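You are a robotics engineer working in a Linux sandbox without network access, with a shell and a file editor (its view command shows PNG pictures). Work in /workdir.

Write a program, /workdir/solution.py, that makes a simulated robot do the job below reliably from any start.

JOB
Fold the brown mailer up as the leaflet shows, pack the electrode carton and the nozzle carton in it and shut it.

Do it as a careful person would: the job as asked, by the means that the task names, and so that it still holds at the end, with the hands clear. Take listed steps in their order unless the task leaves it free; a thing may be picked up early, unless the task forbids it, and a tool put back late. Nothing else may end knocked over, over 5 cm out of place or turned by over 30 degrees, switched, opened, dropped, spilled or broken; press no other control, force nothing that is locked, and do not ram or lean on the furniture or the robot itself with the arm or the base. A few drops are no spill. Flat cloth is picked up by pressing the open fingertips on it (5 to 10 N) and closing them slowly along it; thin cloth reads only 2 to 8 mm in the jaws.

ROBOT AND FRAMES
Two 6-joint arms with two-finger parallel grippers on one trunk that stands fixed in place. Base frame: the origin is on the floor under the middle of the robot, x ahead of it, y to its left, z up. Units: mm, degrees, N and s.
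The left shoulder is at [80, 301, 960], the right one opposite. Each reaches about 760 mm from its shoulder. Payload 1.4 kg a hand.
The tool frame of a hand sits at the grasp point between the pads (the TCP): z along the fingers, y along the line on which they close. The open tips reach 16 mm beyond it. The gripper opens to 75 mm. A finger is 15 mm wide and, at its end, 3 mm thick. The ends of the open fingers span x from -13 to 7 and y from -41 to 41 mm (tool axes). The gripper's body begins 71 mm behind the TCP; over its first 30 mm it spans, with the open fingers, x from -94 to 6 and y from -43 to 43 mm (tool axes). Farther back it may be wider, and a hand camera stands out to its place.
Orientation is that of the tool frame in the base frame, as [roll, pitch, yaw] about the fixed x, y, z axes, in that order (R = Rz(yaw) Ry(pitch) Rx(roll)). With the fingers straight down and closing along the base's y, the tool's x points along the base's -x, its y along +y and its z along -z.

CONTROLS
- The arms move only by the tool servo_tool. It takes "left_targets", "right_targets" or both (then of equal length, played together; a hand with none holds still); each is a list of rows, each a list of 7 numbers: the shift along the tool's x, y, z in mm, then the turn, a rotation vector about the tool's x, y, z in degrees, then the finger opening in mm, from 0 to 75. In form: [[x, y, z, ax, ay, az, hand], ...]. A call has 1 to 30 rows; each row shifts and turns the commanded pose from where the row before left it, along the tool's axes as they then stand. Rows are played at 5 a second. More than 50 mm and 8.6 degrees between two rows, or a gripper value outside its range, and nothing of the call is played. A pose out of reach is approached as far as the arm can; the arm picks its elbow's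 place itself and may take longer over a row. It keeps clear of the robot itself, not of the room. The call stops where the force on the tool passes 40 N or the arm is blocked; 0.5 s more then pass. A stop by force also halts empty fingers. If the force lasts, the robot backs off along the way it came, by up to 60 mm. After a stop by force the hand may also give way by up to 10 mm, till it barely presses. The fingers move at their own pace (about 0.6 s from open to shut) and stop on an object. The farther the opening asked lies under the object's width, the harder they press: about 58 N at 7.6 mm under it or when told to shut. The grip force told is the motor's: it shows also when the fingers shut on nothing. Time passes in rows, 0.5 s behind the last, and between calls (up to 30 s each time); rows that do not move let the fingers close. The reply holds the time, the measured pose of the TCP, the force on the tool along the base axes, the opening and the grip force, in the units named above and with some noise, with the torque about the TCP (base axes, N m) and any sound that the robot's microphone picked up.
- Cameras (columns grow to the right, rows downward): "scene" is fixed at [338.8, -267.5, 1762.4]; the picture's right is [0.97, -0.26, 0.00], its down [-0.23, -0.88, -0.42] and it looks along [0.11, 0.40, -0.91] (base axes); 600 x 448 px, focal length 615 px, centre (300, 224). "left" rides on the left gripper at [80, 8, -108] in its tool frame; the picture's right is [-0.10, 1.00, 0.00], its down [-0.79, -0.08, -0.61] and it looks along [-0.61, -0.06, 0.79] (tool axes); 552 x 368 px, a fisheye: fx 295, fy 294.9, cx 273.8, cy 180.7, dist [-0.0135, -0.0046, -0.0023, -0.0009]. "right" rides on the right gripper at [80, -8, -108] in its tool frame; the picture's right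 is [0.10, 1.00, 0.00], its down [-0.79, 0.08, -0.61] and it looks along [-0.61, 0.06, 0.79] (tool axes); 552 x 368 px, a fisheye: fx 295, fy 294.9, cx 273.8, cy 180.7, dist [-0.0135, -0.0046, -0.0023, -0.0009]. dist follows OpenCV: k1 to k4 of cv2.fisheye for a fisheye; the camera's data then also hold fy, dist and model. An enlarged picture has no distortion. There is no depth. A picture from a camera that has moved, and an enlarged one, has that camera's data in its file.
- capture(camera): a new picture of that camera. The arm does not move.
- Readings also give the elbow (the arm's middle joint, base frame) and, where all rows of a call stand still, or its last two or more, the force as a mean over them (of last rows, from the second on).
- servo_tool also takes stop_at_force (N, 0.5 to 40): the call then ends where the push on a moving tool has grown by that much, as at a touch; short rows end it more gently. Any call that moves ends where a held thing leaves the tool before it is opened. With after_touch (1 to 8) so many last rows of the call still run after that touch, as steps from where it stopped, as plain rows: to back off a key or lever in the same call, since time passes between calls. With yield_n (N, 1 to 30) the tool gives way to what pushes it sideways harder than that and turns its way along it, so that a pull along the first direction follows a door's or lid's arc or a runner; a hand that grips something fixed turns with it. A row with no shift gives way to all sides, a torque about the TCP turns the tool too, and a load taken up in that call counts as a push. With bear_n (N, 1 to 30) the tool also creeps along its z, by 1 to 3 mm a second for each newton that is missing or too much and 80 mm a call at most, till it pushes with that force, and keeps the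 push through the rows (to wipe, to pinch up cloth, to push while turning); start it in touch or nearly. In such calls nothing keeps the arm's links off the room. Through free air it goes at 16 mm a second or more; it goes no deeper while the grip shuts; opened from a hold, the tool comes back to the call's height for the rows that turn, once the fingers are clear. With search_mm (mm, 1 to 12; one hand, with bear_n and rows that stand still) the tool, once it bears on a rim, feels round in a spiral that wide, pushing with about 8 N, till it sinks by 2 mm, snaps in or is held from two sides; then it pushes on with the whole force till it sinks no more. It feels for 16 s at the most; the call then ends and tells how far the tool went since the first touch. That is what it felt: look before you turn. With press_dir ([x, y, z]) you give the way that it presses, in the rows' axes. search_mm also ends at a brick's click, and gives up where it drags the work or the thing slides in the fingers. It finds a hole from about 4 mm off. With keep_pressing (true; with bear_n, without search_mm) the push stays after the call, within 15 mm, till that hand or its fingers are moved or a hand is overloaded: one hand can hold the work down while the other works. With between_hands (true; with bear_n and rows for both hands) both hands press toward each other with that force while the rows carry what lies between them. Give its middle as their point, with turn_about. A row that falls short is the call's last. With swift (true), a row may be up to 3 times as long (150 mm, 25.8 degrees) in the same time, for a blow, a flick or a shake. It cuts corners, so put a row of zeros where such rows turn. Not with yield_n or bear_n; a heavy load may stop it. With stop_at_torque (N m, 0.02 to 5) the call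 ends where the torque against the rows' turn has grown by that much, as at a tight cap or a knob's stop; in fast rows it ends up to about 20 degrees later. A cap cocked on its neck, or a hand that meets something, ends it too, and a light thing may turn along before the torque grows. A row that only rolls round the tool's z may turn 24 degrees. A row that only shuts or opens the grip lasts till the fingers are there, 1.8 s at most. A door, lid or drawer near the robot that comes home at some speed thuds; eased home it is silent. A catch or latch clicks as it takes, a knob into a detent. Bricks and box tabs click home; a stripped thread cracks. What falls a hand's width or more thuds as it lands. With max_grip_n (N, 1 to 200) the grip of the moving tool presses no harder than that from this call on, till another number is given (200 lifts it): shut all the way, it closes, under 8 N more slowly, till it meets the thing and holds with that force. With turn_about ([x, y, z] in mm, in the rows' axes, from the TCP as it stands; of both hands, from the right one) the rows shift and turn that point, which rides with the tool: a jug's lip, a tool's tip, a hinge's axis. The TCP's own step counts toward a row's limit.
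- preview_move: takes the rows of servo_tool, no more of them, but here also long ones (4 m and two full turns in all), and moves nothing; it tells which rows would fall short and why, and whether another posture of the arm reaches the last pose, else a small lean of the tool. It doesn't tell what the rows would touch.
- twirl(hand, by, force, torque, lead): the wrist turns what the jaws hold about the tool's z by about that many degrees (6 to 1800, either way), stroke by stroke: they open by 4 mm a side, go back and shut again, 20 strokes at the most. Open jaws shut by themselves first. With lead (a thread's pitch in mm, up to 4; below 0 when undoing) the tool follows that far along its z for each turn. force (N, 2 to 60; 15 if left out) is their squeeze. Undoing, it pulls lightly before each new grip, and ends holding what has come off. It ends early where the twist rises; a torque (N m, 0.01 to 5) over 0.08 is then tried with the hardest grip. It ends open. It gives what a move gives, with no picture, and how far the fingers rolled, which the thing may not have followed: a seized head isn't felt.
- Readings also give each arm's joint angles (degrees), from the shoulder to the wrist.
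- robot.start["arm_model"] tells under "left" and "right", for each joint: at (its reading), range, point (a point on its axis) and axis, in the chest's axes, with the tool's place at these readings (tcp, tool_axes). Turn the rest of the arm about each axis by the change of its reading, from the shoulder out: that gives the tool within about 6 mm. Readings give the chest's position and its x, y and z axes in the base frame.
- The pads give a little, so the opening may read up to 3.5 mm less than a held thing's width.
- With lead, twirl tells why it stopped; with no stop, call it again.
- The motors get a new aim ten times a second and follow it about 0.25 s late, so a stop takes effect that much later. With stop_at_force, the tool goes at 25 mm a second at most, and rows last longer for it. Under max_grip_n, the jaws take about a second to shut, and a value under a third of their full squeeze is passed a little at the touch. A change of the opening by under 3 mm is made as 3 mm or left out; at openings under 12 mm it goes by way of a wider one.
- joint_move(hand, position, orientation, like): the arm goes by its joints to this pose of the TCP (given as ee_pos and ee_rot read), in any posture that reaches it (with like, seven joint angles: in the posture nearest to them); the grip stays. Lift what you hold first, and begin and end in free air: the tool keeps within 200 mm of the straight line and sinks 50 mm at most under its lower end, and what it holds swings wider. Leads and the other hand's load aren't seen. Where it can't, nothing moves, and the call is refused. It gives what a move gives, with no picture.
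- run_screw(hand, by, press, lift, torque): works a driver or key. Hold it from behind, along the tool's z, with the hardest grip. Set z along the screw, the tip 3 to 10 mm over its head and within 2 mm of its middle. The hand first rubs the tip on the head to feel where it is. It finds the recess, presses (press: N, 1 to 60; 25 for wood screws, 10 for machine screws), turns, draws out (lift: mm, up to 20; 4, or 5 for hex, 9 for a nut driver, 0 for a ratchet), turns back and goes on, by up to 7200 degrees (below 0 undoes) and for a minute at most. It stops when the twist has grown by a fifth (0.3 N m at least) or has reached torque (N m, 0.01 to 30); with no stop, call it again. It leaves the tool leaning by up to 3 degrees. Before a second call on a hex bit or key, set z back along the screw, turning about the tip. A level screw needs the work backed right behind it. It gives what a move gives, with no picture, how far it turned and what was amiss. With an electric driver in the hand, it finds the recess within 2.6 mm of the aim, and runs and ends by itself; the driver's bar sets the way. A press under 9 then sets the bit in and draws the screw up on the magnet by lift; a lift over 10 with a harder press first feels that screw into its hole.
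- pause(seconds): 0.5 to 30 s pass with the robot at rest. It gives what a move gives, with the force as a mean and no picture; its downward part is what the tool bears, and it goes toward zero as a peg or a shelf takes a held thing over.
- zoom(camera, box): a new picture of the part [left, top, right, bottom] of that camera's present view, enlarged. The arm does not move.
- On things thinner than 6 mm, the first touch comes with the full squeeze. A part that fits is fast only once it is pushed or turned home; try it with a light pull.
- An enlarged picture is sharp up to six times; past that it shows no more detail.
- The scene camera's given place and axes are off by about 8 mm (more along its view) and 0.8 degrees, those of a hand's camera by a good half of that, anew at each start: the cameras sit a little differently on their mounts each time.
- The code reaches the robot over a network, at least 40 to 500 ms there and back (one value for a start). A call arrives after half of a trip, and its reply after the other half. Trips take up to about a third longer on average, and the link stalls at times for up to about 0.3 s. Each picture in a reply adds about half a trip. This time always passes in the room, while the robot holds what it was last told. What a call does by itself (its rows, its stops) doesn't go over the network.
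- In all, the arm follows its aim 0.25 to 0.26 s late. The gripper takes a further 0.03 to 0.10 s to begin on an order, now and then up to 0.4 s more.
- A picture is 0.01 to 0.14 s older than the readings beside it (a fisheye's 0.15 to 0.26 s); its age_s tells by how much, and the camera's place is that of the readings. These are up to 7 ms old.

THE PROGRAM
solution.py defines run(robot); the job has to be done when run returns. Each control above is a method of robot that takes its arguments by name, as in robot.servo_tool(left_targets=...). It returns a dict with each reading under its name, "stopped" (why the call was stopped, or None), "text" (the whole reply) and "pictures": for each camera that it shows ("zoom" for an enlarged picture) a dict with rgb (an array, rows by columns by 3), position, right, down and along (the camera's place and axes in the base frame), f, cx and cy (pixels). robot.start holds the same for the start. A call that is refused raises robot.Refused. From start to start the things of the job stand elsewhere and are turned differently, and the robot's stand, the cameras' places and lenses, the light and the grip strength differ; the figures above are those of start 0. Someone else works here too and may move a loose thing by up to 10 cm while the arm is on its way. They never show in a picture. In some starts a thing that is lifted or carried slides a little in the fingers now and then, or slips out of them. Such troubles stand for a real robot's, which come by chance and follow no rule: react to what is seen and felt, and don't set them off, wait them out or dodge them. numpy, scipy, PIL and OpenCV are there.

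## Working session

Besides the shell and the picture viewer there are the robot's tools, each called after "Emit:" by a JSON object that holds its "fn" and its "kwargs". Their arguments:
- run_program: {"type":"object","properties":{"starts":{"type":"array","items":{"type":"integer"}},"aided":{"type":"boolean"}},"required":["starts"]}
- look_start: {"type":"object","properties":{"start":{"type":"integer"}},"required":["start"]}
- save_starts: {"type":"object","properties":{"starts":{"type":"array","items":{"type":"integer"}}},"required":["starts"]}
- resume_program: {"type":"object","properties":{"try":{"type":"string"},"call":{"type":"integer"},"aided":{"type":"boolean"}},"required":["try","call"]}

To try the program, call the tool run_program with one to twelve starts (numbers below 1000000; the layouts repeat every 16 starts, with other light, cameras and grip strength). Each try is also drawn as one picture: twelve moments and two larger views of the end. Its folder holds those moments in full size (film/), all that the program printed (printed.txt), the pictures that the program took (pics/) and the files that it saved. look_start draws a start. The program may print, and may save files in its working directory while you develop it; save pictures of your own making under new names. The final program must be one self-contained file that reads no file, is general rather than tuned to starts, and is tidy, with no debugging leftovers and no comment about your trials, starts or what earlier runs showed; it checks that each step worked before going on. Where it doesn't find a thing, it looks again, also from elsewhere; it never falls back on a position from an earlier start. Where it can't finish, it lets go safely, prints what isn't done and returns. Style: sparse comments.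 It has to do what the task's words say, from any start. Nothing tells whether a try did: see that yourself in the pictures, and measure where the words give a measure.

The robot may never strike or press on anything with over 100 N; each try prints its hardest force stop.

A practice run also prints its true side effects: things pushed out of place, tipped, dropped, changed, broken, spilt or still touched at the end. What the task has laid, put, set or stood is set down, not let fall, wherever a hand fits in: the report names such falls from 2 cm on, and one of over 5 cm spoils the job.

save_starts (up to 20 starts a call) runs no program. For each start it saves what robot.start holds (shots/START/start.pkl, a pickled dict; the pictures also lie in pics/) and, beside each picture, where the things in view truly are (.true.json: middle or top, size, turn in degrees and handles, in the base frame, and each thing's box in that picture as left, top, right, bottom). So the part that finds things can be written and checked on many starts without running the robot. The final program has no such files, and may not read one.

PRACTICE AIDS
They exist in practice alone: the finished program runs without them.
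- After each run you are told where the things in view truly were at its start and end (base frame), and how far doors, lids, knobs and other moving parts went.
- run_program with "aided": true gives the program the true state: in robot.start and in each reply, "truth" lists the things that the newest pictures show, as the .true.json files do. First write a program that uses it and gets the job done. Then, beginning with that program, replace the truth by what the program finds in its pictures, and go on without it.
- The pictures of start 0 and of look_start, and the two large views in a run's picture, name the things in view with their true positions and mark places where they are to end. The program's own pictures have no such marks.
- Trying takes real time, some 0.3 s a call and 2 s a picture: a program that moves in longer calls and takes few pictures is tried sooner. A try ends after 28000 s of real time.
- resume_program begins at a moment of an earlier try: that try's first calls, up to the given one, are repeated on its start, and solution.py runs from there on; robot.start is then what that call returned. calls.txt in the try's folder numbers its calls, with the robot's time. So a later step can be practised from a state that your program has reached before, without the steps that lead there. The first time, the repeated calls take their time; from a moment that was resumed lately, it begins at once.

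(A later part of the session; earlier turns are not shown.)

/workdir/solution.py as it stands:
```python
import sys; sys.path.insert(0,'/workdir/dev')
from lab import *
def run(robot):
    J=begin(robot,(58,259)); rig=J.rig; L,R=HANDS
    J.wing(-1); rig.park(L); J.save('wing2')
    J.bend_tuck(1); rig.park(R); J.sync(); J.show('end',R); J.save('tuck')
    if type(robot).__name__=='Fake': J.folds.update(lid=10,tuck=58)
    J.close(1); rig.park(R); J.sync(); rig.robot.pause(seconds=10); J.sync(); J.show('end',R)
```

```bash
cd /workdir; cat src/fold.py
```

```text
from rig import *
import itertools

X, Y = np.array([1.0, 0, 0]), np.array([0, 1.0, 0])
TIPS = (0.5, 0, TIP)
DRAG_SPOTS = np.array(mirrored([(55, -85), (108, -75), (60, 0), (118, -30), (118, 30), (185, 0), (108, 75), (55, 80),
                                (55, 135), (55, 185)]), float)


def sin(deg):
    return np.sin(np.radians(deg))


def cos(deg):
    return np.cos(np.radians(deg))


def slanted(toward, lean, camera, tilt=0.0):
    """Tool axes: fingers down, the hand tilted toward its camera's side, then leant toward another."""
    upright = aim(-cos(tilt) * UP - sin(tilt) * unit(camera), unit(camera))
    return rot(unit(np.cross(UP, toward)), lean) @ upright


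def heading(azimuth, s=1):
    return np.array([s * cos(azimuth), sin(azimuth), 0])


def stance(azimuth, lean, camera, s=1):
    """Tool axes of a hand that leans toward one azimuth with its camera toward another; s = -1 mirrors them."""
    return slanted(heading(azimuth, s), lean, heading(camera, s))


def spring(length, angle):
    """The moment (N mm) of a crease of this length that is bent this far for the first time."""
    return 1.5 * length * np.radians(0.46 * angle + 3)


class Folder:
    def __init__(self, rig):
        self.rig, self.pose, self.folds = rig, None, {}

    def way(self, axes, point, grip, offset=TIPS, force=None):
        """The point `offset` of the tool at a point in the mailer's frame, exerting a force there."""
        pose = self.pose @ frame(axes, np.asarray(point, float) - axes @ offset)
        return Way(pose, grip, None if force is None else self.pose[:3, :3] @ force, apply(self.pose, point))

    def where(self, hand, offset=TIPS):
        return apply(inv(self.pose) @ self.rig.pose(hand), offset)

    def refresh(self):
        self.rig.things = mailer_points(self.pose, self.folds)

    def approach(self, hand, way, back=(0, 0, 25)):
        self.refresh()
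        self.rig.travel(hand, frame(None, self.pose[:3, :3] @ back) @ way.pose, way.grip)

    def behind(self, name, folds, spot, axes, gap=0.0, push=0.0, grip=0.0):
        """The shut fingertips against a panel's outer face, at a spot in the flat blank's coordinates."""
        panel = panel_frames(np.eye(4), {**self.folds, **folds})[name]
        normal = panel[:3, 2]
        reach = (block(-4.5, 5.5, -3, 3, -1, 0) @ axes.T @ normal).max()
        return self.way(axes, apply(panel, (*spot, 0)) - (reach + gap) * normal, grip, force=push * normal)

    def hold_down(self, hand, spot, axes, brace=0 * UP, press=22, grip=0):
        point = np.array([*spot, CARD + 3 * abs(axes[2, 1])])
        if np.linalg.norm(self.where(hand) - point) > 60:
            self.approach(hand, self.way(axes, point, grip))
        self.rig.move(hand, [self.way(axes, point + 6 * UP, grip), self.way(axes, point, grip, force=brace - 0.8 * press * UP)], step=10, hold=1)
        self.show('hold', hand)
        asked = 0.8 * press
        for _ in range(3):
            missing = press - self.rig.force(hand)[2]
            if abs(missing) < 3:
                break
            asked += missing
            self.rig.move(hand, [self.way(axes, point, grip, force=brace - asked * UP)], hold=2); self.show('hold', hand)
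        return asked

    def let_go(self, hand, shift=(0, 0, 30)):
        pose, grip = self.rig.pose(hand), self.rig.arms[hand].grip
        self.rig.move(hand, [Way(frame(None, s) @ pose, grip) for s in (6 * UP, self.pose[:3, :3] @ shift)], step=20)

    def shift(self, hand, start, goal):
        rig = self.rig
        def ways(turn):
            return [Way(p @ frame(rot(UP, turn) @ FINGERS_DOWN, (0, 0, TIP + 5)), 58) for p in (start, goal)]
        pick, place = max(map(ways, (0, 180)), key=lambda w: min(rig.ease({hand: v}) for v in w))
        def up(way, z, grip):
            return Way(frame(None, z * UP) @ way.pose, grip)
        self.refresh()
        rig.travel(hand, up(pick, 40, 0).pose, 62)
        rig.move(hand, [up(pick, 0, 62)], hold=1); self.show('at', hand)
        rig.move(hand, [up(pick, 0, 0)], hold=4, max_grip_n=20); self.show('grip', hand)
        rig.move(hand, [up(pick, 35, 0), up(place, 35, 0), up(place, 1, 0)], step=25, hold=1); self.show('put', hand)
        rig.move(hand, [up(place, 1, 60)], hold=2, max_grip_n=200)
        rig.move(hand, [up(place, 50, 60)], step=25)

    def slide(self, goal, edge):
        """Both hands bear on the flat blank, far apart, and draw it over the table."""
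        rig = self.rig
        path = [between(self.pose, goal, f) for f in np.linspace(0, 1, 9)]

        def ways(spot, axes, poses, height=0.0, press=0.0):
            points = np.array([apply(pose, (*spot, CARD + 1 + height)) for pose in poses])
            steps = np.diff(points, axis=0, prepend=points[:1])
            drag = 0.6 * steps / (np.linalg.norm(steps, axis=1, keepdims=True) + 0.3)
            return [Way(frame(axes, p - axes @ TIPS), 0, press * (d - UP), p) for p, d in zip(points, drag)]

        def choices(hand):
            for spot in DRAG_SPOTS:
                if min(apply(pose, (*spot, 0))[0] for pose in path) > edge + 25:
                    options = [slanted(SIDE[hand] * Y, 10, -X, tilt) for tilt in (-18, -5, 12)]
                    ease, best = max((min(rig.ease({hand: way}) for way in ways(spot, axes, path[::4])), i)
                                     for i, axes in enumerate(options))
                    if ease > 20:
                        yield [spot, options[best], np.array([apply(pose, (*spot, 0))[1] for pose in path])]

        pairs = [(min((left[2] - right[2]).min(), 170) - 0.2 * abs(np.linalg.norm(left[0] - right[0]) - 230)
                  - 0.15 * np.linalg.norm(left[0] + right[0]), left, right)
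                 for left, right in itertools.product(*map(choices, HANDS))]
        score, *pair = max(pairs, key=lambda p: p[0], default=(0, None, None))
        if score < 90:
            return False

        def both(*args):
            return {hand: ways(spot, axes, *args) for hand, (spot, axes, _) in zip(HANDS, pair)}

        print('spots', pair[0][0], pair[1][0], score)
        self.refresh()
        for hand, (way,) in both(path[:1], 25).items():
            rig.travel(hand, way.pose, 0)
        rig.together(both(path[:1], 0, 8), step=9, hold=1); self.show('down', 'left'); self.show('down', 'right')
        for hand, choice in zip(HANDS, pair):
            choice[0] = self.where(hand)[:2]
        rig.together(both(path, 0, 8), step=10, hold=1)
        last = {hand: track[-1] for hand, track in both(path, 0, 8).items()}
        rig.settle(last, (1, 1, 0))
        self.pose = goal; self.show('slid', 'left'); self.show('slid', 'right')
        rig.together({hand: [Way(frame(None, z * UP) @ rig.pose(hand), 0) for z in (-2, 5, 40)] for hand in HANDS}, step=12)
        self.show('up', 'left')
        return True

    def lift_edge(self, hand, hinge, out, camera, length, top, follow, push, grip=30, tilt=0):
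        """One pad comes down on the table, bears on a flat flap's edge and takes it up by friction."""
        rig = self.rig
        pad = (0.5, np.sign(slanted(out, 0, camera)[:, 1] @ out) * grip / 2, TIP)

        def at(angle, gap, push, press):
            along = cos(angle) * out + sin(angle) * UP
            return self.way(slanted(out, 16 - follow * angle, camera, tilt), np.r_[hinge, 0.5] + (length + gap) * along,
                            grip, pad, -push * along - press * UP)

        self.approach(hand, at(0, 7, 0, 0))
        rig.move(hand, [at(0, 7, 0, -8), at(0, 7, 0, 6)], step=10, hold=1); self.show('down', hand, pad)
        press = 6 + np.clip(5 - rig.force(hand)[2], -6, 6)
        rig.move(hand, [at(0, 7, 0, press), at(0, 0, 14, press)], step=7, hold=1); self.show('edge', hand, pad)
        rise = [at(a, 0, np.interp(a, (3, 18), (14, push)), -1) for a in np.linspace(0, top, 23)[1:]]
        rig.move(hand, [at(0, 0, 14, press - 4), at(0, 0, 14, press - 7)] + rise, step=20, hold=3); self.show('up', hand, pad)
        rig.move(hand, [at(0.8 * top, 0, 6, 0), at(0.5 * top, 0, 2, 0), at(0.45 * top, 12, 0, 0)], step=12); self.show('off', hand, pad)

    def raise_edge(self, hand, name, point, *args):
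        for attempt in range(4):
            held = self.lift_edge(hand, *args)
            self.sync()
            print('edge at', apply(panel_frames(np.eye(4), self.folds)[name], (*point, 0)))
            if apply(panel_frames(np.eye(4), self.folds)[name], (*point, 0))[2] >= 10:
                return
        raise Trouble(f'the {name} does not come up')

    def push_wall(self, hand, name, out, lead):
        """Shut fingertips lift a wall from behind, crease it nearly flat and let it come back upright."""
        rig = self.rig

        def at(angle, gap=0.0, load=1.0):
            axes = slanted(out, np.interp(angle, (25, 40, 90, 140, 170), lead), -X)
            return self.behind(name, {name: angle}, (18, out[1] * 98.5), axes, gap, load * spring(170, angle) / 47)

        rig.move(hand, [at(a) for a in range(34, 171, 8)], step=9, hold=2); self.zoom(); self.show('top', hand); self.show('top', OTHER[hand])
        rig.robot.pause(seconds=6)
        rig.move(hand, [at(a, load=max(0, a - 100) / 70) for a in range(170, 89, -10)] + [at(88, 8, 0)], step=12); self.show('off', hand)
        self.folds[name] = 100
        self.let_go(hand, 25 * out + 15 * UP)

    def back_wall(self):
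        rig, (left, right) = self.rig, HANDS
        self.hold_down(right, (18, -22), slanted(-Y, 50, -X))
        self.raise_edge(left, 'tuck', (18, 262), (18, 51.5), Y, -X, 210.7, 35, 0.8, 9)

        def under(y, z, lean):
            return self.way(slanted(Y, lean, -X), (18, 51.5 + y, z), 0)

        self.approach(left, under(224, 3, 52), back=(0, 5, 12))
        rig.move(left, [under(224, 3, 52), under(194, 4, 52)], step=12); self.show('in', left)
        rig.move(left, [under(186, 35, 62), under(170, 75, 72), under(143, 110, 74)], step=12); self.show('lift', left)
        rig.move(left, [under(128, 88, 74), under(88, 52, 73)], step=12, hold=1); self.show('half', left)
        rig.move(left, [under(102 * cos(a), 102 * sin(a), 70) for a in range(40, 91, 10)], step=12, hold=3); self.show('arc', left)
        rig.move(left, [under(102 * cos(a), 102 * sin(a), 70) for a in range(80, 39, -10)] + [under(50, 20, 70)], step=16); self.show('deep', left)

        self.push_wall(left, 'back', Y, (70, 70, 55, 40, 25))
        self.let_go(right, (0, -20, 50))
        self.folds['lid'] = -15
        self.sync()

    def front_wall(self):
        rig, (left, right) = self.rig, HANDS
        axes, upright = slanted(-Y, 54, -X), slanted(-Y, 1, -X, 16)
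        self.approach(right, self.way(slanted(-Y, 16, -X), (25, -175, 30), 0))
        self.approach(left, self.way(upright, (18, -25, 5), 0))
        self.hold_down(left, (18, 20), upright, -7 * Y)
        self.raise_edge(right, 'front', (25, -111), (25, -51.5), -Y, -X, 59.5, 38, 0, 22)
        self.approach(right, self.way(axes, (18, -122, 3), 0), back=(0, -5, 12))
        rig.move(right, [self.way(axes, (18, -122, 3), 0), self.way(axes, (18, -96, 4), 0)], step=9, hold=1); self.show('in', right)
        self.push_wall(right, 'front', -Y, (56, 58, 56, 58, 61))
        self.folds['back'] = 88
        self.let_go(left, (0, -15, 70))

    def carry(self, hand, poses):
        """Takes the mailer by its front wall through these poses."""
        rig, angle = self.rig, self.folds['front']
        wall = panel_frames(np.eye(4), self.folds)['front']

        def ease(axes, point):
            held = inv(self.pose) @ self.way(axes, point, 0).pose
            return min(rig.ease({hand: Way(frame(None, 30 * UP) @ pose @ held, 0)}) for pose in [self.pose] + poses)

        axes, point = max(((slanted(-Y, 84 - angle, -X, tilt), apply(wall, (x, -87, CARD / 2)))
                           for tilt in (0, 10, 20) for x in (-25, -45, -62)), key=lambda option: ease(*option))
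        print('carry', point, ease(axes, point))
        self.approach(hand, self.way(axes, point, 34), back=-38 * axes[:, 2])
        rig.move(hand, [self.way(axes, point, 34)], hold=1)
        rig.move(hand, [self.way(axes, point, 0)], hold=2, max_grip_n=30); self.show('pinch', hand)
        held = inv(self.pose) @ rig.pose(hand)
        rig.move(hand, [Way(frame(None, 3 * UP) @ pose @ held, 0) for pose in [self.pose] + poses], step=15, turn=5); self.show('carried', hand)
        rig.move(hand, [Way(poses[-1] @ held, 0)], hold=1)
        rig.settle({hand: Way(poses[-1] @ held, 0)}, (1, 1, 0))
        self.pose = planar(*(rig.pose(hand) @ inv(held))[:2, 3], yaw_of(rig.pose(hand) @ inv(held)))
        rig.move(hand, [Way(self.pose @ held, 30)], hold=2, max_grip_n=200); self.show('set', hand)
        self.let_go(hand, -45 * axes[:, 2])

    def hold_floor(self, s):
        """The hand opposite to the end s bears on the floor."""
        self.hold_down(END[-s], (-40 * s, -5), stance(205, 28, 195, s))

    def ear(self, s, wall):
        rig, hand, name = self.rig, END[s], f'{END[s]} {wall} ear'
        first, last, y = {'back': ((-15, 52, -120), (-40, 52, -135), 1), 'front': ((0, 35, -130), (20, 35, -145), -1)}[wall]

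        def at(angle, gap=0.0, load=1.0, height=None):
            axes = stance(*(first + np.subtract(last, first) * angle / 135), s)
            height = height or np.interp(angle, (-20, 30, 85, 148), (20, 32, 34, 11))
            return self.behind(name, {name: angle, wall: np.interp(angle, (0, 90), (self.folds[wall], 90))},
                               (120 * s, (51.5 + height) * y), axes, gap, load * spring(54, max(0, angle)) / 35)

        begin = int(self.folds.get(name, 0))
        gap = 12 - 0.2 * min(0, begin)
        self.approach(hand, at(begin, gap, 0), back=(30 * s, 0, 12))
        rig.move(hand, [at(begin, gap, 0)] + [at(a) for a in range(begin, 147, 12)] + [at(148)], step=10, hold=15); self.show('top', hand)
        rig.move(hand, [at(a, 0, max(0, a - 85) / 60, 10) for a in range(145, 80, -15)] + [at(78, 8, 0, 12)], step=12); self.show('off', hand)
        self.folds[name] = 86
        self.let_go(hand, (25 * s, 0, 15))

    def side(self, s):
        """One fingertip lifts the side flap and curls it over the ears while the other keeps its outer wall up."""
        hand = END[s]
        self.raise_edge(hand, f'{hand} inner', (212 * s, -20), (88.3 * s, -20), s * X, -Y, 123.4, 32, 0, 12, 66, 12)
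        self.roll(s)

    def roll(self, s):
        rig, hand, out = self.rig, END[s], s * X
        outer, top, inner = (f'{hand} {name}' for name in ('outer', 'top', 'inner'))
        first = np.sign(slanted(out, 0, -Y)[:, 1] @ -out)

        def at(rise, curl, far, lean, tilt, spread, push):
            panel = panel_frames(np.eye(4), {outer: rise, top: curl / 2, inner: curl / 2})[inner]
            tip = apply(panel, (s * (154 + far), -8, -1))
            grip = spread * max(0, 90 - s * tip[0]) / cos(lean)
            force = -push * out - 2 * sin(min(curl, 90)) * UP
            return self.way(slanted(out, lean, -Y, tilt), tip, grip, (0.5, first * (grip / 2 + 2 * (curl < 60)), TIP - 1), force)

        axes = slanted(out, 54, -Y, 5)
        self.approach(hand, self.way(axes, (222 * s, -8, 3), 0), back=(5 * s, 0, 12))
        rig.move(hand, [self.way(axes, (222 * s, -8, 3), 0), self.way(axes, (195 * s, -8, 4), 0)], step=9); self.show('in', hand)
        keys = np.array([(3, 22, 38, 54, 5, 0, 0), (15, 25, 32, 58, 10, 0, 0), (40, 26, 32, 58, 20, 0, 0.5), (68, 28, 32, 45, 26, 0, 1),
                (88, 50, 32, 22, 28, 0, 1.5), (90, 60, 33, 20, 28, 1.6, 1.5), (90, 90, 36, 20, 28, 1.35, 1), (90, 110, 38, 18, 28, 1, 2),
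                (90, 135, 42, 8, 26, 1, 2)])
        rig.move(hand, [at(*(a + (b - a) * f)) for a, b in zip(keys, keys[1:]) for f in np.linspace(0, 1, 6)[1:]], step=15); self.show('rolled', hand)
        return self.lock(s)

    def lock(self, s):
        """Pinches the double wall shut at its foot and drags the inner wall down till its tab clicks."""
        rig, hand = self.rig, END[s]

        def at(x, z, grip, press=0.0):
            return self.way(slanted(s * X, 0, -Y, 24), (x * s, -5, z), grip, force=-press * UP)

        rig.clicks = 0
        rig.move(hand, [at(72, 12, 40), at(77, 10, 28)], step=6, hold=1); self.show('deep', hand)
        for squeeze, presses in ((14, (18, 24)), (20, (22, 30)), (30, (26, 32))):
            for _ in range(2):
                if rig.move(hand, [at(83, 10, 0, -3)], step=4, hold=8, max_grip_n=squeeze):
                    break
            self.show('pinch', hand)
            for press in presses:
                if rig.width(hand) < 11.5 and not rig.clicks:
                    rig.move(hand, [at(85, 10, 0, press)], step=3, hold=3); self.show('press', hand)
            if rig.clicks:
                break
        rig.move(hand, [at(85, 8, 0, 2)], step=5, hold=1)
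        rig.move(hand, [at(85, 8, 26)], hold=2, max_grip_n=200); self.show('open', hand)
        self.let_go(hand, (0, -28, 66)); self.show('away', hand)
        return rig.clicks > 0

    def press_ridge(self, s):
        """The fingertips, set across the double wall's top, press its tab home."""
        hand, axes = END[s], slanted(-Y, 12, s * X)

        def at(z, press=0.0):
            return self.way(axes, (82.5 * s, -8, z), 0, force=-press * UP)

        self.approach(hand, at(68), back=(0, 0, 12))
        self.rig.settle({hand: at(68)}, within=1.5); self.show('over', hand)
        self.rig.move(hand, [at(62, 8), at(61, 24)], step=4, hold=4); self.show('ridge', hand)
        self.let_go(hand); self.show('off', hand)

    def pack(self, hand, start, y, width, height, lean, clear=0.0):
        """Takes a carton across its width and sets it down lengthwise on the mailer's floor."""
        rig, s = self.rig, -SIDE[hand]
        goal = self.pose @ frame(rot(X, lean), (0, y, CARD + clear + width / 2 * abs(sin(lean))))
        held = frame(slanted(X, 0, s * X, 10), (0, 0, height)) @ frame(None, -np.array(TIPS))
        start = max((start, start @ planar(0, 0, 180, 0)), key=lambda p: rig.ease({hand: Way(p @ held, 58)}))

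        def over(pose, z, grip, press=0.0):
            return Way(frame(None, z * UP) @ pose @ held, grip, -press * UP)

        self.refresh()
        rig.travel(hand, over(start, 40, 0).pose, 62)
        rig.move(hand, [over(start, 0, 62)], hold=1); self.show('at', hand)
        rig.move(hand, [over(start, 0, 0)], hold=4, max_grip_n=25); self.show('grip', hand)
        turned = frame(goal[:3, :3], start[:3, 3])
        rig.move(hand, [over(start, 30, 0), over(turned, 80, 0), over(self.pose @ frame(rot(X, lean), (0, y / 3, 0)), 80, 0)], step=30, turn=8, hold=1); self.show('over', hand)
        near = over(goal, 20, 0)
        rig.move(hand, [near], hold=1)
        extra = rig.settle({hand: near}, within=1.5)[hand]; self.show('in', hand)
        goal = frame(None, extra) @ goal
        rig.move(hand, [over(goal, 0, 0, 0 if clear else 2)], step=8, hold=1); self.show('put', hand)
        rig.move(hand, [over(goal, 0, width + 5)], hold=2, max_grip_n=200); self.show('open', hand)
        rig.move(hand, [Way(goal @ held @ frame(None, (0, 0, -z)), grip) for z, grip in ((22, width + 5), (30, 0))], step=8, hold=2); self.show('up', hand)

    def nudge(self, hand):
        """The fingers spread between the back wall and the carton, which so moves toward the front."""
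        axes = slanted(-Y, 20, -SIDE[hand] * X, 10)
        spread = [(36 - g / 4.5, 10 + g / 8, g) for g in (*range(12, 37, 4), 39)]
        path = [(26, 38, 0), (36, 11, 0), (36, 10, 0), *spread, spread[-1], spread[-1]]
        self.rig.move(hand, [self.way(axes, (0, y, z), grip) for y, z, grip in path], step=8); self.show('nudged', hand)
        self.rig.move(hand, [self.way(axes, (0, y, z), 20) for y, z in ((27, 15), (27, 16), (27, 17), (0, 85))], step=14)

    def on_tuck(self, s, lid, tuck, grip=0.0, force=None):
        """The hand at the end s pinches the tuck flap from its free edge."""
        panel = panel_frames(np.eye(4), {**self.folds, 'lid': lid, 'tuck': tuck})['tuck']
        axes = panel[:3, :3] @ aim(-cos(33) * Y - sin(33) * s * X, s * X)
        return self.way(axes, apply(panel, (32 * s, 226, CARD / 2)), grip, force=force)

    def wing(self, s):
        rig, hand, holder, name = self.rig, END[s], END[-s], f'{END[s]} wing'
        lid = self.folds.get('lid', 0)
        self.approach(holder, self.on_tuck(-s, lid, 0, 36), back=(-25 * s, 0, 45))
        rig.move(holder, [self.on_tuck(-s, lid, 0, 36)], hold=1)
        rig.move(holder, [self.on_tuck(-s, lid, 0, 0)], hold=3, max_grip_n=200); self.show('pinch', holder)
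        rig.move(holder, [self.on_tuck(-s, 12, 0, 0, -9 * UP)], step=6, hold=1); self.show('hold', holder)
        self.folds['lid'] = 12

        def at(angle, gap=0.0, load=1.0):
            axes = stance(*np.add((2, 58, -70), np.multiply((-32, 10, -40), angle / 150)), s)
            return self.behind(name, {name: angle}, (110 * s, 170), axes, gap, load * spring(91, max(60, angle)) / 33)

        def both(ways):
            return {hand: ways, holder: [self.on_tuck(-s, 12, 0, 0, -9 * UP - way.force @ self.pose[:3, :3] * 0.7) for way in ways]}

        self.approach(hand, at(0, 12, 0), back=(30 * s, 5, 10))
        rig.together(both([at(0, 12, 0)] + [at(a) for a in range(0, 61, 12)]), step=10); self.show('60', hand)
        rig.together(both([at(a) for a in range(72, 145, 12)] + [at(148)]), step=10, hold=6); self.show('top', hand); self.show('top', holder); self.zoom()
        rig.together(both([at(a, 0, max(0, a - 85) / 60) for a in range(145, 80, -15)] + [at(75, 10, 0)]), step=12); self.show('off', hand)
        self.folds[name] = 88
        self.let_go(hand, (25 * s, 0, 10))

    def drop_tuck(self, s, lid, tuck):
        hand = END[s]
        self.rig.move(hand, [self.on_tuck(s, lid, tuck)], step=5)
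        self.rig.move(hand, [self.on_tuck(s, lid, tuck, 34)], hold=2); self.show('open', hand)
        self.folds.update(lid=lid, tuck=tuck)
        self.let_go(hand, -55 * (inv(self.pose) @ self.rig.pose(hand))[:3, 2])

    def bend_tuck(self, s):
        """One hand holds the front wall while the other, which has the tuck flap, turns it over."""
        rig, hand, holder = self.rig, END[s], END[-s]
        axes = slanted(-Y, 0, -s * X, 48)

        def wall(grip, force=0 * UP):
            return self.way(axes, (-41 * s, -52, 44), grip, force=force)

        rig.move(hand, [self.on_tuck(s, 0, 0, 0, -4 * UP)], step=6)
        self.folds['lid'] = 0
        self.approach(holder, wall(28), back=(-22 * s, 0, 26))
        rig.move(holder, [wall(28)], hold=1)
        rig.move(holder, [wall(0)], hold=3, max_grip_n=200)
        rig.move(holder, [wall(0, -8 * UP - 1.5 * Y)], step=5); self.show('wall', holder)
        for lid, tuck in ((-8, 30), (-16, 60), (-23, 85), (-27, 102)):
            rig.move(hand, [self.on_tuck(s, lid, tuck, 0, 2.5 * Y - 3 * UP)], step=10, turn=4, hold=1); self.show('bend', hand)
        self.zoom()
        rig.move(hand, [self.on_tuck(s, -12, 75), self.on_tuck(s, -4, 60)], step=10, turn=4); self.show('back', hand)
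        rig.move(holder, [wall(0), wall(28)], hold=2)
        self.let_go(holder, (-35 * s, -5, 32))
        rig.park(holder)
        self.drop_tuck(s, 20, 56)

    def on_corner(self, s, lid, tuck, gap=0.0):
        """One fingertip on the lid and one on the tuck flap, astride their crease."""
        panels = panel_frames(np.eye(4), {**self.folds, 'lid': lid, 'tuck': tuck})
        back, front = apply(panels['lid'], (8 * s, 178, 0)), apply(panels['tuck'], (8 * s, 242, 0))
        across = unit(back - front)
        axes = slanted(-Y, np.degrees(np.arcsin(across[2])), s * X, 32)
        return self.way(axes, (back + front) / 2 - (gap + 3) * unit(axes[:, 2] * (0, 1, 1)), np.linalg.norm(back - front))

    def close(self, s):
        rig, hand = self.rig, END[s]
        rest = self.folds['tuck']

        def leading(lid, gap=0.0):
            tip = apply(panel_frames(np.eye(4), {**self.folds, 'lid': lid})['tuck'], (8 * s, 242, 0))
            ready = self.on_corner(s, 54, rest)
            axes = (inv(self.pose) @ ready.pose)[:3, :3]
            return self.way(axes, tip + (gap + 3) * UP, ready.grip, (0.5, -np.sign(axes[1, 1]) * ready.grip / 2, TIP))

        first = int(self.folds['lid'])
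        self.approach(hand, leading(first, 8), back=(0, 0, 15))
        rig.move(hand, [leading(first, 8)] + [leading(a) for a in range(first, 53, 6)] + [self.on_corner(s, 54, rest)], step=8, hold=1); self.show('half', hand)
        for lid, tuck in ((53, 75), (52, 90), (52, 104), (52, 118)):
            rig.move(hand, [self.on_corner(s, lid, tuck)], step=4, turn=3, hold=1); self.show('pinch', hand)
        self.zoom()
        for lid, tuck in ((60, 118), (67, 118)):
            rig.move(hand, [self.on_corner(s, lid, tuck)], step=5, turn=3, hold=1); self.show('enter', hand)
        pose = rig.arms[hand].command
        last = self.on_corner(s, 67, 118)
        rig.move(hand, [Way(frame(None, self.pose[:3, :3] @ (0, -8, 0)) @ last.pose, last.grip + 14)], hold=2); self.show('open', hand)
        self.let_go(hand, (0, -5, 45)); self.show('off', hand)

        def top(lid, gap=0.0, press=0.0):
            panel = panel_frames(np.eye(4), {**self.folds, 'lid': lid})['lid']
            return self.way(slanted(-Y, 5, s * X, 15), apply(panel, (0, 192, -gap - 1.5)), 0, force=press * panel[:3, 2])

        rig.move(hand, [top(62, 25), top(62, 15), top(62, 5)] + [top(a, 0, 3) for a in range(66, 91, 6)], step=6, hold=1); self.show('shut', hand)
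        rig.move(hand, [top(90, 0, 10)], step=3, hold=3); self.show('press', hand)
        self.let_go(hand, (0, 0, 50)); self.show('off', hand)
```

```bash
cd /workdir; cat src/rig.py; cat src/kin.py
```

```text
from shapes import *

STIFFNESS = np.array([240, 240, 240, 22, 20, 15.0])
SWEEP = np.array([7, 7, 6, 4, 3.5, 1.8])
OTHER = {'left': 'right', 'right': 'left'}
FINGERS_DOWN = np.diag([-1, 1, -1.0])
PARK = {hand: frame(FINGERS_DOWN, (270, 440 * s, 970)) for hand, s in SIDE.items()}


class Trouble(Exception):
    pass


class Way:
    """A pose of the tool, its opening, and the force that it is to exert at a point."""

    def __init__(self, pose, grip, force=None, at=None):
        self.pose, self.grip, self.force = pose, float(np.clip(grip, 0, 75)), force
        self.at = pose[:3, 3] if at is None else at


class Arm:
    """Maps between an arm's readings and where it truly is."""

    def __init__(self, hand, start):
        self.hand = hand
        self.offsets, self.base, self.mount = np.zeros(6), np.eye(4), np.eye(4)
        self.command, self.grip = read_pose(start, hand), float(start[hand + '_grip_width'])

    def true(self, reading):
        return self.base @ fk(self.hand, ik(self.hand, reading)[0] + self.offsets)

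    def joints_for(self, way):
        q = ik(self.hand, inv(self.base) @ way.pose)[0]
        if way.force is not None:
            q = q + np.degrees(jacobian(self.hand, q, way.at)[:3].T @ way.force / STIFFNESS)
        return q - self.offsets

    def margin(self, way):
        return min(ik(self.hand, inv(self.base) @ way.pose)[1] + 2, joint_margin(self.joints_for(way)))


class Rig:
    def __init__(self, robot):
        self.robot, self.last = robot, robot.start
        self.arms = {hand: Arm(hand, robot.start) for hand in HANDS}
        self.things = np.zeros((0, 3))
        self.clicks, self.offs = 0, []
        self.random = np.random.default_rng(0)

    def pose(self, hand):
        return self.arms[hand].true(read_pose(self.last, hand))

    def width(self, hand):
        return self.last[hand + '_grip_width']

    def squeeze(self, hand):
        return self.last[hand + '_grasp_force']

    def force(self, hand):
        return np.array(self.last.get(hand + '_mean force', self.last[hand + '_ft_force']), float)

    def resync(self, hand):
        """The command is the measured pose plus the joints' deflection under the measured load."""
        reading = read_pose(self.last, hand)
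        q = ik(hand, reading)[0]
        load = np.r_[self.last[hand + '_ft_force'], self.last[hand + '_wrist_torque']] * bool(self.last['stopped'])
        self.arms[hand].command = fk(hand, q - np.degrees(jacobian(hand, q, reading[:3, 3]).T @ load / STIFFNESS))

    def play(self, tracks, **options):
        """tracks: for each hand one (commanded pose, opening) a row. Tells whether all were played."""
        for first in range(0, len(next(iter(tracks.values()))), 30):
            rows = {}
            for hand, track in tracks.items():
                arm, rows[hand + '_targets'] = self.arms[hand], []
                for pose, grip in track[first:first + 30]:
                    rows[hand + '_targets'].append([*untwist(inv(arm.command) @ pose).round(4).tolist(), grip])
                    arm.command, arm.grip = pose, grip
            self.last = self.robot.servo_tool(**rows, **options)
            self.clicks += 'click' in str(self.last.get('heard'))
            if self.last['stopped'] or 'out of reach' in self.last['text']:
                log('INTERRUPTED', self.last['stopped'], [(k, v) for k, v in self.last.items() if 'reach' in k])
                for hand in HANDS:
                    if self.last['stopped'] or f'{hand} hand out of reach' in self.last['text']:
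                        self.resync(hand)
                return False
        return True

    def together(self, ways, step=12.0, turn=6.0, hold=0, **options):
        """Straight moves through the ways given for one hand or, in step, for both."""
        tracks = {hand: [(self.arms[hand].command, 0)] for hand in ways}
        for stage in zip(*ways.values()):
            goals = {}
            for hand, way in zip(ways, stage):
                if self.arms[hand].margin(way) < 0.5:
                    raise Trouble(f'the {hand} hand cannot reach {way.pose[:3, 3].round()}')
                goals[hand] = (tracks[hand][-1][0], fk(hand, self.arms[hand].joints_for(way)), way.grip)
            moves = np.array([untwist(inv(a) @ b) for a, b, _ in goals.values()]).reshape(-1, 2, 3)
            n = int((np.linalg.norm(moves, axis=2) / (step, turn)).max()) + 1
            for hand, (a, b, grip) in goals.items():
                tracks[hand] += [(between(a, b, (i + 1) / n), grip) for i in range(n)]
        return self.play({hand: track[1:] + track[-1:] * hold for hand, track in tracks.items()}, **options)

    def move(self, hand, ways, **options):
        return self.together({hand: ways}, **options)

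    def settle(self, ways, axes=(1, 1, 1), within=2.0, tries=3):
        """Makes up for the joints' friction until the hands' working points are where these ways put them."""
        extra = {hand: np.zeros(3) for hand in ways}
        for _ in range(tries):
            errors = {hand: (way.at - apply(self.pose(hand) @ inv(way.pose), way.at)) * axes for hand, way in ways.items()}
            if max(map(np.linalg.norm, errors.values())) < within:
                break
            for hand in ways:
                extra[hand] += np.clip(0.8 * errors[hand], -10, 10)
            self.together({hand: [Way(frame(None, extra[hand]) @ way.pose, way.grip, way.force, way.at + extra[hand])]
                           for hand, way in ways.items()}, hold=1)
        return extra

    def ease(self, ways):
        """How far a pose of both hands is from the joints' limits, the shelf and the other arm."""
        q = {hand: ik(hand, way.pose)[0] for hand, way in ways.items()}
        apart = arm_gap('left', q['left'], 75, arm_points('right', q['right'], 75)) if len(q) > 1 else np.inf
        return min(apart, *(min(self.arms[hand].margin(way) * 2, arm_gap(hand, q[hand], 75, SHELF)) for hand, way in ways.items()))

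    def obstacles(self, hand):
        other = OTHER[hand]
        q = ik(other, self.pose(other))[0]
        return np.concatenate([self.things, SHELF, arm_points(other, q, self.width(other))])

    def clearance(self, hand, q, grip, points):
        return min(arm_gap(hand, q, grip, points), height_over_table(hand, q, grip))

    def route(self, hand, start, goal, grip, room=16.0):
        """Joint angles to pass on a free way, or None. Near its ends the way may be as tight as they are."""
        points = self.obstacles(hand)
        probes = hand_corners(hand, grip)[::5]
        ends = [(apply(fk(hand, q), probes), self.clearance(hand, q, grip, points) - 2) for q in (start, goal)]

        def clear(q):
            at = apply(fk(hand, q), probes)
            need = min(room, *(gap + 0.12 * np.linalg.norm(at - end, axis=1).max() for end, gap in ends))
            return self.clearance(hand, q, grip, points) >= need

        def free(a, b):
            n = int(abs(b - a) @ SWEEP / 20) + 2
            return all(clear(a + (b - a) * f) for f in sorted(np.arange(1, n + 1) / n, key=lambda f: (f * 2.618) % 1))

        def nearest(tree, q):
            return min(tree, key=lambda path: abs(path[-1] - q) @ SWEEP)

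        trees = [[[start]], [[goal]]]
        path = [start, goal] if free(start, goal) else None
        for attempt in range(0 if path else 700):
            grown, other = trees[attempt % 2], trees[1 - attempt % 2]
            branch = grown[-self.random.integers(1, min(len(grown), 12) + 1)] if attempt % 3 else grown[0]
            pose = fk(hand, branch[-1])
            shift = self.random.normal(25 * UP - 25 * pose[:3, 2], 35) * self.random.uniform(0.4, 1.8)
            aimed = between(pose, fk(hand, other[0][0]), self.random.uniform(0, 0.5) ** 2)
            q, margin = ik(hand, frame(None, shift) @ aimed @ twist(np.r_[0, 0, 0, self.random.normal(0, 7, 3)]))
            if margin > 3 and free(branch[-1], q):
                grown.append(branch + [q])
                link = nearest(other, q)
                if free(q, link[-1]):
                    path = (grown[-1] + link[::-1])[::1 - 2 * (attempt % 2)]
                    break
        if path is None:
            return None
        stations = [0]
        while stations[-1] < len(path) - 1:
            i = stations[-1]
            stations.append(next(k for k in range(len(path) - 1, i, -1) if k == i + 1 or free(path[i], path[k])))
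        return [path[i] for i in stations[1:]]

    def travel(self, hand, pose, grip=None, hold=1):
        arm = self.arms[hand]
        way = Way(pose, arm.grip if grip is None else grip)
        if arm.margin(way) < 0.5:
            raise Trouble(f'the {hand} hand cannot reach {pose[:3, 3].round()}')
        start, goal = ik(hand, self.pose(hand))[0], ik(hand, pose)[0]
        stations = self.route(hand, start, goal, max(way.grip, min(arm.grip, self.width(hand))))
        if stations is None:
            raise Trouble(f'the {hand} hand has no free way to {pose[:3, 3].round()}')
        q, track = ik(hand, arm.command)[0], []
        for station in stations:
            target = arm.joints_for(Way(fk(hand, station), 0))
            for n in range(1, 80):
                poses = [fk(hand, q + (target - q) * i / n) for i in range(n + 1)]
                steps = np.array([untwist(inv(a) @ b) for a, b in zip(poses, poses[1:])])
                if (np.linalg.norm(steps.reshape(-1, 2, 3), axis=2) < (42, 8.3)).all():
                    break
            track += [(p, way.grip) for p in poses[1:]]
            q = target
        if not self.play({hand: track + track[-1:] * hold}):
            raise Trouble(f'the {hand} hand was stopped on its way')
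        reading = read_pose(self.last, hand)
        self.offs.append((hand, ik(hand, arm.command)[0], ik(hand, reading)[0], ik(hand, track[max(-3, -len(track))][0])[0], reading[:3, 3] - arm.command[:3, 3]))
        if np.linalg.norm(reading[:3, 3] - arm.command[:3, 3]) > 12:
            log('DRIFT', hand, reading[:3, 3] - arm.command[:3, 3])
            arm.command = reading

    def park(self, hand):
        if np.linalg.norm(self.pose(hand)[:3, 3] - PARK[hand][:3, 3]) > 20:
            self.travel(hand, PARK[hand])
import numpy as np
from scipy.spatial.transform import Rotation as Ro

HANDS = ('left', 'right')
SIDE = {'left': 1.0, 'right': -1.0}
TABLE = 740.0
Q_LO = np.array([-148, -88, 2, -88, 2, -118.0])
Q_HI = np.array([173, 118, 175, 88, 178, 118.0])
Q_REF = np.array([0, 0, 90, 90, 90, 0.0])
UP = np.array([0, 0, 1.0])


def log(*words):
    print(*words)


def unit(v):
    v = np.asarray(v, float)
    return v / np.linalg.norm(v)


def rot(axis, deg):
    x, y, z = axis
    k = np.array([[0, -z, y], [z, 0, -x], [-y, x, 0.0]])
    a = np.radians(deg)
    return np.eye(3) + np.sin(a) * k + (1 - np.cos(a)) * (k @ k)


def frame(r=None, p=(0, 0, 0)):
    t = np.eye(4)
    if r is not None:
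        t[:3, :3] = r
    t[:3, 3] = p
    return t


def inv(t):
    return frame(t[:3, :3].T, -t[:3, :3].T @ t[:3, 3])


def apply(t, p):
    return np.asarray(p, float) @ t[:3, :3].T + t[:3, 3]


def about(point, axis, deg):
    r = rot(axis, deg)
    return frame(r, np.asarray(point, float) - r @ point)


def twist(v):
    return frame(Ro.from_rotvec(v[3:6], degrees=True).as_matrix(), v[:3])


def untwist(t):
    return np.r_[t[:3, 3], Ro.from_matrix(t[:3, :3]).as_rotvec(degrees=True)]


def planar(x, y, yaw, z=TABLE):
    return frame(rot(UP, yaw), (x, y, z))


def yaw_of(t):
    return np.degrees(np.arctan2(t[1, 0], t[0, 0]))


def wrap(a, period=360.0):
    return (a + period / 2) % period - period / 2


def joint_axes(hand):
    s = SIDE[hand]
    points = np.array([[60, 0, 919], [80, 0, 960], [80, 0, 1224], [325, 0, 1284],
                       [364.5, 0, 1210], [325, 0, 1174.7]]) + [0, 300 * s, 0]
    axes = np.array([[0, 0, -s], [0, 1, 0], [0, 1, 0], [0, 1, 0], [s, 0, 0], [0, 0, s]])
    return points, axes, frame(np.diag([-1, 1, -1.0]), (281, 300 * s, 1043.7))


def fk(hand, q, full=False):
    points, axes, tool = joint_axes(hand)
    t, ps, axs = np.eye(4), [], []
    for p, a, d in zip(points, axes, q - Q_REF):
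        ps.append(apply(t, p))
        axs.append(t[:3, :3] @ a)
        t = t @ about(p, a, d)
    return (t @ tool, np.array(ps), np.array(axs)) if full else t @ tool


def ik(hand, t):
    """Elbow-up joint angles for a tool pose, and the margin (degrees) to the nearest limit."""
    s = SIDE[hand]
    r = t[:3, :3]
    wrist = apply(t, (-44, 0, -166.3)) - (60, 300 * s, 960)
    heading = np.degrees(np.arctan2(wrist[1], wrist[0]))
    m = rot(UP, -heading) @ r @ np.diag([-1, 1, -1.0])
    pitch, roll, spin = Ro.from_matrix(m).as_euler('YXZ', degrees=True)
    u = np.hypot(wrist[0], wrist[1]) - 20 + 74 * np.sin(np.radians(pitch))
    v = wrist[2] + 74 * np.cos(np.radians(pitch))
    d, fore = np.hypot(u, v), np.hypot(245, 60)
    c = (d * d - 264 ** 2 - fore ** 2) / (2 * 264 * fore)
    bend = np.arccos(np.clip(c, -1, 1))
    q2 = np.degrees(np.arctan2(u, v) - np.arctan2(fore * np.sin(bend), 264 + fore * np.cos(bend)))
    q3 = np.degrees(bend) + 13.76
    q = np.array([-s * heading, q2, q3, 180 + pitch - q2 - q3, 90 + s * roll, s * spin])
    return q, joint_margin(q) - max(0.0, d - 264 - fore)


def joint_margin(q):
    return min((q - Q_LO).min(), (Q_HI - q).min(), q[2] - 30)


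def joints(reply, hand):
    return np.array(reply[hand + '_joint angles'], float)[[0, 1, 3, 4, 5, 6]]


def read_pose(reply, hand):
    return frame(Ro.from_euler('xyz', reply[hand + '_ee_rot'], degrees=True).as_matrix(),
                 reply[hand + '_ee_pos'])


def between(a, b, f):
    turn = Ro.from_matrix(a[:3, :3].T @ b[:3, :3]).as_rotvec()
    return frame(a[:3, :3] @ Ro.from_rotvec(turn * f).as_matrix(), a[:3, 3] + f * (b[:3, 3] - a[:3, 3]))


def aim(along, back):
    """Tool axes with the fingers along one direction and the camera side toward another."""
    z = unit(along)
    x = unit(np.asarray(back, float) - z * (z @ back))
    return np.column_stack([x, np.cross(z, x), z])


def jacobian(hand, q, point):
    """Metres of a point's motion, and turn, for each radian of each joint."""
    _, p, a = fk(hand, q, True)
    return np.vstack([np.cross(a, (point - p) / 1000).T, a.T])
```

```bash
cd /workdir; cat src/shapes.py; cat src/cam.py; cat dev/dry.py
```

```text
from kin import *
import cv2
from scipy.spatial import ConvexHull

# The blank's frame: origin under the middle of its floor, x along the long side, y toward the lid.
CARD = 3.0
EAR = [(85, 55.2), (129, 55.2), (132.7, 59), (132.7, 93), (108, 107.4), (85, 109.3)]
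WING = [(76.8, 113.5), (86, 115), (95, 119), (104, 125.5), (113, 135.5), (121, 146), (127.7, 156.5),
        (127.7, 187), (76.8, 204.7)]
INNER = [(154, -49), (211.7, -46), (211.7, -10), (214.7, -8), (214.7, 8), (211.7, 10), (211.7, 46), (154, 49)]
END = {1: 'right', -1: 'left'}


def mirrored(half):
    return half + [(-x, y) for x, y in half[::-1]]


def make_panels():
    """name: (parent, a point of its crease, the crease's axis, outline in the flat blank), parents first."""
    panels = {
        'floor': (None, None, None, mirrored([(88.3, -51.5), (88.3, 51.5)])),
        'front': ('floor', (0, -51.5), (-1, 0),
                  mirrored([(3, -100.7), (8.5, -104.5), (11, -111), (85, -111), (85, -51.5)])),
        'back': ('floor', (0, 51.5), (1, 0), mirrored([(85, 51.5), (85, 109.8)])),
        'lid': ('back', (0, 109.8), (1, 0), mirrored([(76.8, 109.8), (76.8, 210)])),
        'tuck': ('lid', (0, 210), (1, 0),
                 mirrored([(73, 210), (73, 241), (71.4, 249), (66.8, 256), (60, 260.6), (52, 262.2)])),
    }
    for s, end in END.items():
        for name, parent, x, outline in (
                ('front ear', 'front', 85, [(x, -y) for x, y in EAR[::-1]]),
                ('back ear', 'back', 85, EAR),
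                ('wing', 'lid', 76.8, WING),
                ('outer', 'floor', 88.3, [(88.3, -53.3), (147.3, -53.3), (147.3, 53.3), (88.3, 53.3)]),
                ('top', end + ' outer', 147.3, [(147.3, -49.3), (154, -49), (154, 49), (147.3, 49.3)]),
                ('inner', end + ' top', 154, INNER)):
            panels[f'{end} {name}'] = (parent, (s * x, 0), (0, -s), [(s * a, b) for a, b in outline][::s])
    return {k: (p, c, a, np.array(o, float)) for k, (p, c, a, o) in panels.items()}


PANELS = make_panels()


def panel_frames(pose, folds):
    """Where each panel's flat-blank coordinates lie once the creases are folded by these angles."""
    out = {}
    for name, (parent, crease, axis, _) in PANELS.items():
        out[name] = pose if parent is None else out[parent] @ about((*crease, CARD / 2), (*axis, 0), folds.get(name, 0))
    return out


def level(points, z):
    return np.column_stack([points, np.full(len(points), float(z))])


def fill(outline, step):
    """Points on and inside a polygon."""
    rim = [a + (b - a) * f for a, b in zip(outline, np.roll(outline, -1, 0))
           for f in np.arange(0, 1, 1 / np.ceil(np.linalg.norm(b - a) / step))]
    lo, hi = outline.min(0), outline.max(0)
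    grid = np.mgrid[lo[0]:hi[0]:step, lo[1]:hi[1]:step].reshape(2, -1).T
    contour = outline.astype(np.float32)
    return np.array(rim + [p for p in grid if cv2.pointPolygonTest(contour, tuple(p), True) > step / 3])


PANEL_POINTS = {name: level(fill(p[3], 7.0), CARD / 2) for name, p in PANELS.items()}


def mailer_points(pose, folds):
    return np.concatenate([apply(t, PANEL_POINTS[name]) for name, t in panel_frames(pose, folds).items()])


def block(x0, x1, y0, y1, z0, z1):
    return np.array([(x, y, z) for x in (x0, x1) for y in (y0, y1) for z in (z0, z1)], float)


def faces(corners):
    return np.unique(ConvexHull(corners).equations.round(5), axis=0)


def shell(x0, x1, y0, y1, z0, z1, step):
    """Points on the faces of a block."""
    axes = [np.linspace(a, b, int((b - a) / step) + 2) for a, b in ((x0, x1), (y0, y1), (z0, z1))]
    p = np.stack(np.meshgrid(*axes), -1).reshape(-1, 3)
    return p[((p == (x0, y0, z0)) | (p == (x1, y1, z1))).any(1)]


TIP = 16.0
FINGER_RINGS = [block(x, 6.5, 0, thick, z, z) for z, x, thick in
                ((TIP, -5.5, 3), (-7, -28, 6), (-29, -53, 14), (-54, -94, 24), (-71, -94, 24))]
FINGER = [np.concatenate(pair) for pair in zip(FINGER_RINGS, FINGER_RINGS[1:])]
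BODY = {hand: [block(-94, 6, -43, 43, -95, -71), block(-94, -74, -15, 15, -125, -95),
               block(-20, 80, 8 * s - 5, 8 * s + 5, -127, -117), block(70, 101, 8 * s - 15, 8 * s + 15, -137, -100)]
        for hand, s in SIDE.items()}
FINGER_FACES = [faces(part) for part in FINGER]
BODY_FACES = {hand: [faces(part) for part in parts] for hand, parts in BODY.items()}
SHELF = shell(60, 160, -410, 410, 830, 893, 20)


def links(hand, q):
    """The tool's pose and the arm behind the gripper as capsules (end, end, radius)."""
    tool, p, a = fk(hand, q, True)
    wrist = apply(tool, (-44, 0, -166.3))
    ahead = a[4] * SIDE[hand]
    knee = p[2] + 50 * unit(np.cross(p[3] - p[2], a[2]))
    return tool, [(apply(tool, (-44, 0, -115)), wrist, 31), (wrist, wrist + 70 * ahead, 34),
                  (p[3] - 15 * a[3], p[3] + 15 * a[3], 38), (p[3], wrist + 55 * ahead, 25), (knee, p[3], 38),
                  (p[2] - 20 * a[2], p[2] + 20 * a[2], 52)]


def finger_gap(tool, grip, points):
    local = (points - tool[:3, 3]) @ tool[:3, :3]
    local[:, 1] = abs(local[:, 1]) - grip / 2
    return np.min([(local @ f[:, :3].T + f[:, 3]).max(1) for f in FINGER_FACES], 0)


def arm_gap(hand, q, grip, points):
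    """The least distance between an arm and some points, below zero where they lie inside it."""
    tool, capsules = links(hand, q)
    gap = np.inf
    for a, b, radius in capsules:
        along = np.clip((points - a) @ (b - a) / ((b - a) @ (b - a)), 0, 1)
        gap = min(gap, np.linalg.norm(points - a - along[:, None] * (b - a), axis=1).min() - radius)
    local = (points - tool[:3, 3]) @ tool[:3, :3]
    near = (abs(local - (0, 0, -60)) < (150, 110, 130)).all(1)
    if near.any():
        gap = min(gap, finger_gap(tool, grip, points[near]).min(),
                  *((local[near] @ f[:, :3].T + f[:, 3]).max(1).min() for f in BODY_FACES[hand]))
    return min(gap, 50.0)


def hand_corners(hand, grip):
    finger = np.concatenate(FINGER_RINGS)[::2] + (0, grip / 2, 0)
    return np.concatenate([finger, finger * (1, -1, 1)] + BODY[hand])


def height_over_table(hand, q, grip):
    tool, capsules = links(hand, q)
    return min(apply(tool, hand_corners(hand, grip))[:, 2].min(), *(min(a[2], b[2]) - r for a, b, r in capsules)) - TABLE


BALL = np.array([unit(v) for v in np.mgrid[-1:2, -1:2, -1:2].reshape(3, -1).T if v.any()])


def arm_points(hand, q, grip):
    """Points that outline an arm."""
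    tool, capsules = links(hand, q)
    corners = hand_corners(hand, grip)
    halfway = [(corners[:-k] + corners[k:]) / 2 for k in (1, 2, 4)]
    balls = [a + (b - a) * f + r * BALL for a, b, r in capsules
             for f in np.linspace(0, 1, int(np.linalg.norm(b - a) / 35) + 2)]
    return np.concatenate([apply(tool, np.concatenate([corners] + halfway))] + balls)
import numpy as np, cv2
from kin import *


class View:
    """A picture with its camera; pose has the columns right, down, along."""

    def __init__(self, pic, pose=None):
        self.rgb = pic['rgb']
        self.f, self.fy = pic['f'], pic.get('fy', pic['f'])
        self.c = np.array([pic['cx'], pic['cy']])
        self.dist = np.array(pic['dist']) if pic.get('model') == 'fisheye' else None
        axes = np.column_stack([pic['right'], pic['down'], pic['along']])
        self.given = frame(Ro.from_matrix(axes).as_matrix(), pic['position'])
        self.pose = self.given.copy() if pose is None else pose

    def project(self, points, pose=None):
        pose = self.pose if pose is None else pose
        d = (points - pose[:3, 3]) @ pose[:3, :3]
        if self.dist is None:
            xy = d[..., :2] / np.maximum(d[..., 2:], 1.0)
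        else:
            r = np.maximum(np.hypot(d[..., 0], d[..., 1]), 1e-9)
            a = np.minimum(np.arctan2(r, d[..., 2]), 1.35)
            k, a2 = self.dist, a * a
            xy = d[..., :2] * (a * (1 + a2 * (k[0] + a2 * (k[1] + a2 * (k[2] + a2 * k[3])))) / r)[..., None]
        return xy * (self.f, self.fy) + self.c - 0.5

    def rays(self, pixels):
        xy = (np.asarray(pixels, float) + 0.5 - self.c) / (self.f, self.fy)
        if self.dist is None:
            d = np.concatenate([xy, np.ones(xy.shape[:-1] + (1,))], -1)
        else:
            r = np.maximum(np.linalg.norm(xy, axis=-1, keepdims=True), 1e-9)
            a, k = r, self.dist
            for _ in range(6):
                a2 = a * a
                a = r / (1 + a2 * (k[0] + a2 * (k[1] + a2 * (k[2] + a2 * k[3]))))
            d = np.concatenate([xy / r * np.sin(a), np.cos(a)], -1)
        return d @ self.pose[:3, :3].T

    def on_level(self, pixels, z):
        d = self.rays(pixels)
        return self.pose[:3, 3] + d * ((z - self.pose[2, 3]) / d[..., 2:])


def sample(image, uv, border=0):
    uv = np.asarray(uv, np.float32)
    return cv2.remap(image, uv[..., 0], uv[..., 1], cv2.INTER_LINEAR, borderValue=(border,) * 4)
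import sys,pickle,importlib.util,os,time
sys.path.insert(0,'/workdir/src')
from rig import *
class Fake:
    class Refused(Exception): pass
    J=None
    def __init__(s,start):
        s.start=pickle.load(open(f'/workdir/shots/{start}/start.pkl','rb')); s.start['truth']=[]
        s.g={h:75 for h in HANDS}; s.T={h:frame(FINGERS_DOWN,(260,480*SIDE[h],980)) for h in HANDS}; s.t=0; s.n=0; s.start.update({k:v for k,v in s.reply().items() if k!='pictures'})
    def place(s,J):
        for h in HANDS: s.T[h]=J.rig.arms[h].command; s.g[h]=J.rig.arms[h].grip
        J.rig.last=s.reply()
    def reply(s):
        r={'stopped':None,'text':'','t':s.t,'truth':[],'pictures':{}}; s.n+=1
        for h in HANDS:
            r[h+'_ee_pos']=s.T[h][:3,3]; r[h+'_ee_rot']=Ro.from_matrix(s.T[h][:3,:3]).as_euler('xyz',degrees=True)
            r[h+'_mean force']=r[h+'_ft_force']=r[h+'_wrist_torque']=[0,0,0]; r[h+'_grip_width']=s.g[h]+4*(20<s.g[h]<65); r[h+'_grasp_force']=0
        return r
    def servo_tool(s,left_targets=None,right_targets=None,**k):
        rows={'left':left_targets,'right':right_targets}; worst={}
        for i in range(len(left_targets or right_targets)):
            s.t+=.2
            for h in HANDS:
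                if rows[h]:
                    row=np.array(rows[h][i]); assert np.linalg.norm(row[:3])<=50 and np.linalg.norm(row[3:6])<=8.6
                    s.T[h]=s.T[h]@twist(row[:6]); s.g[h]=row[6]; q,m=ik(h,s.T[h]); o=OTHER[h]
                    for k,v,lim in (('limit',m,4),('other',arm_gap(h,q,s.g[h],arm_points(o,ik(o,s.T[o])[0],s.g[o])),20),('shelf',arm_gap(h,q,s.g[h],SHELF),20),('table',height_over_table(h,q,s.g[h]),-6)):
                        if v<lim: worst[k]=min(worst.get(k,99),round(v))
                    if s.J is not None and s.J.pose is not None:
                        tips=[apply(s.T[h],(0.5,k*s.g[h]/2,TIP)) for k in (1,-1)]; Th=s.J.rig.arms[h].true(s.T[h]); qt=ik(h,Th)[0]; tips=[apply(Th,(0.5,k*s.g[h]/2,TIP)) for k in (1,-1)]
                        if i%2==0 or i==len(rows[h])-1:
                          for n,t in panel_frames(s.J.pose,s.J.folds).items():
                            p=apply(t,PANEL_POINTS[n]); p=p[(np.min([np.linalg.norm(p-c,axis=1) for c in tips],0)>25)&(p[:,2]>TABLE+5)]
                            if len(p):
                                v=arm_gap(h,qt,s.g[h],p)
                                if v<6: worst[n]=min(worst.get(n,99),round(v))
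        s.t+=.7
        if worst: print('DRY:',worst)
        return s.reply()
    def pause(s,seconds): s.t+=seconds; return s.reply()
    def capture(s,camera): s.n+=1; return {'pictures':{camera:s.start['pictures'][camera]}}
    def zoom(s,camera,box): s.n+=1; return {'pictures':{'zoom':s.start['pictures'][camera]}}
_jf=Arm.joints_for
if __name__=='__main__':
    Arm.joints_for=lambda s,w:_jf(s,Way(w.pose,w.grip))
    spec=importlib.util.spec_from_file_location('sol','/workdir/solution.py'); m=importlib.util.module_from_spec(spec); spec.loader.exec_module(m)
    os.chdir('/tmp'); f=Fake(int(sys.argv[1])); t=time.time(); m.run(f); print('calls',f.n,'time',round(f.t),'cpu',round(time.time()-t))
```

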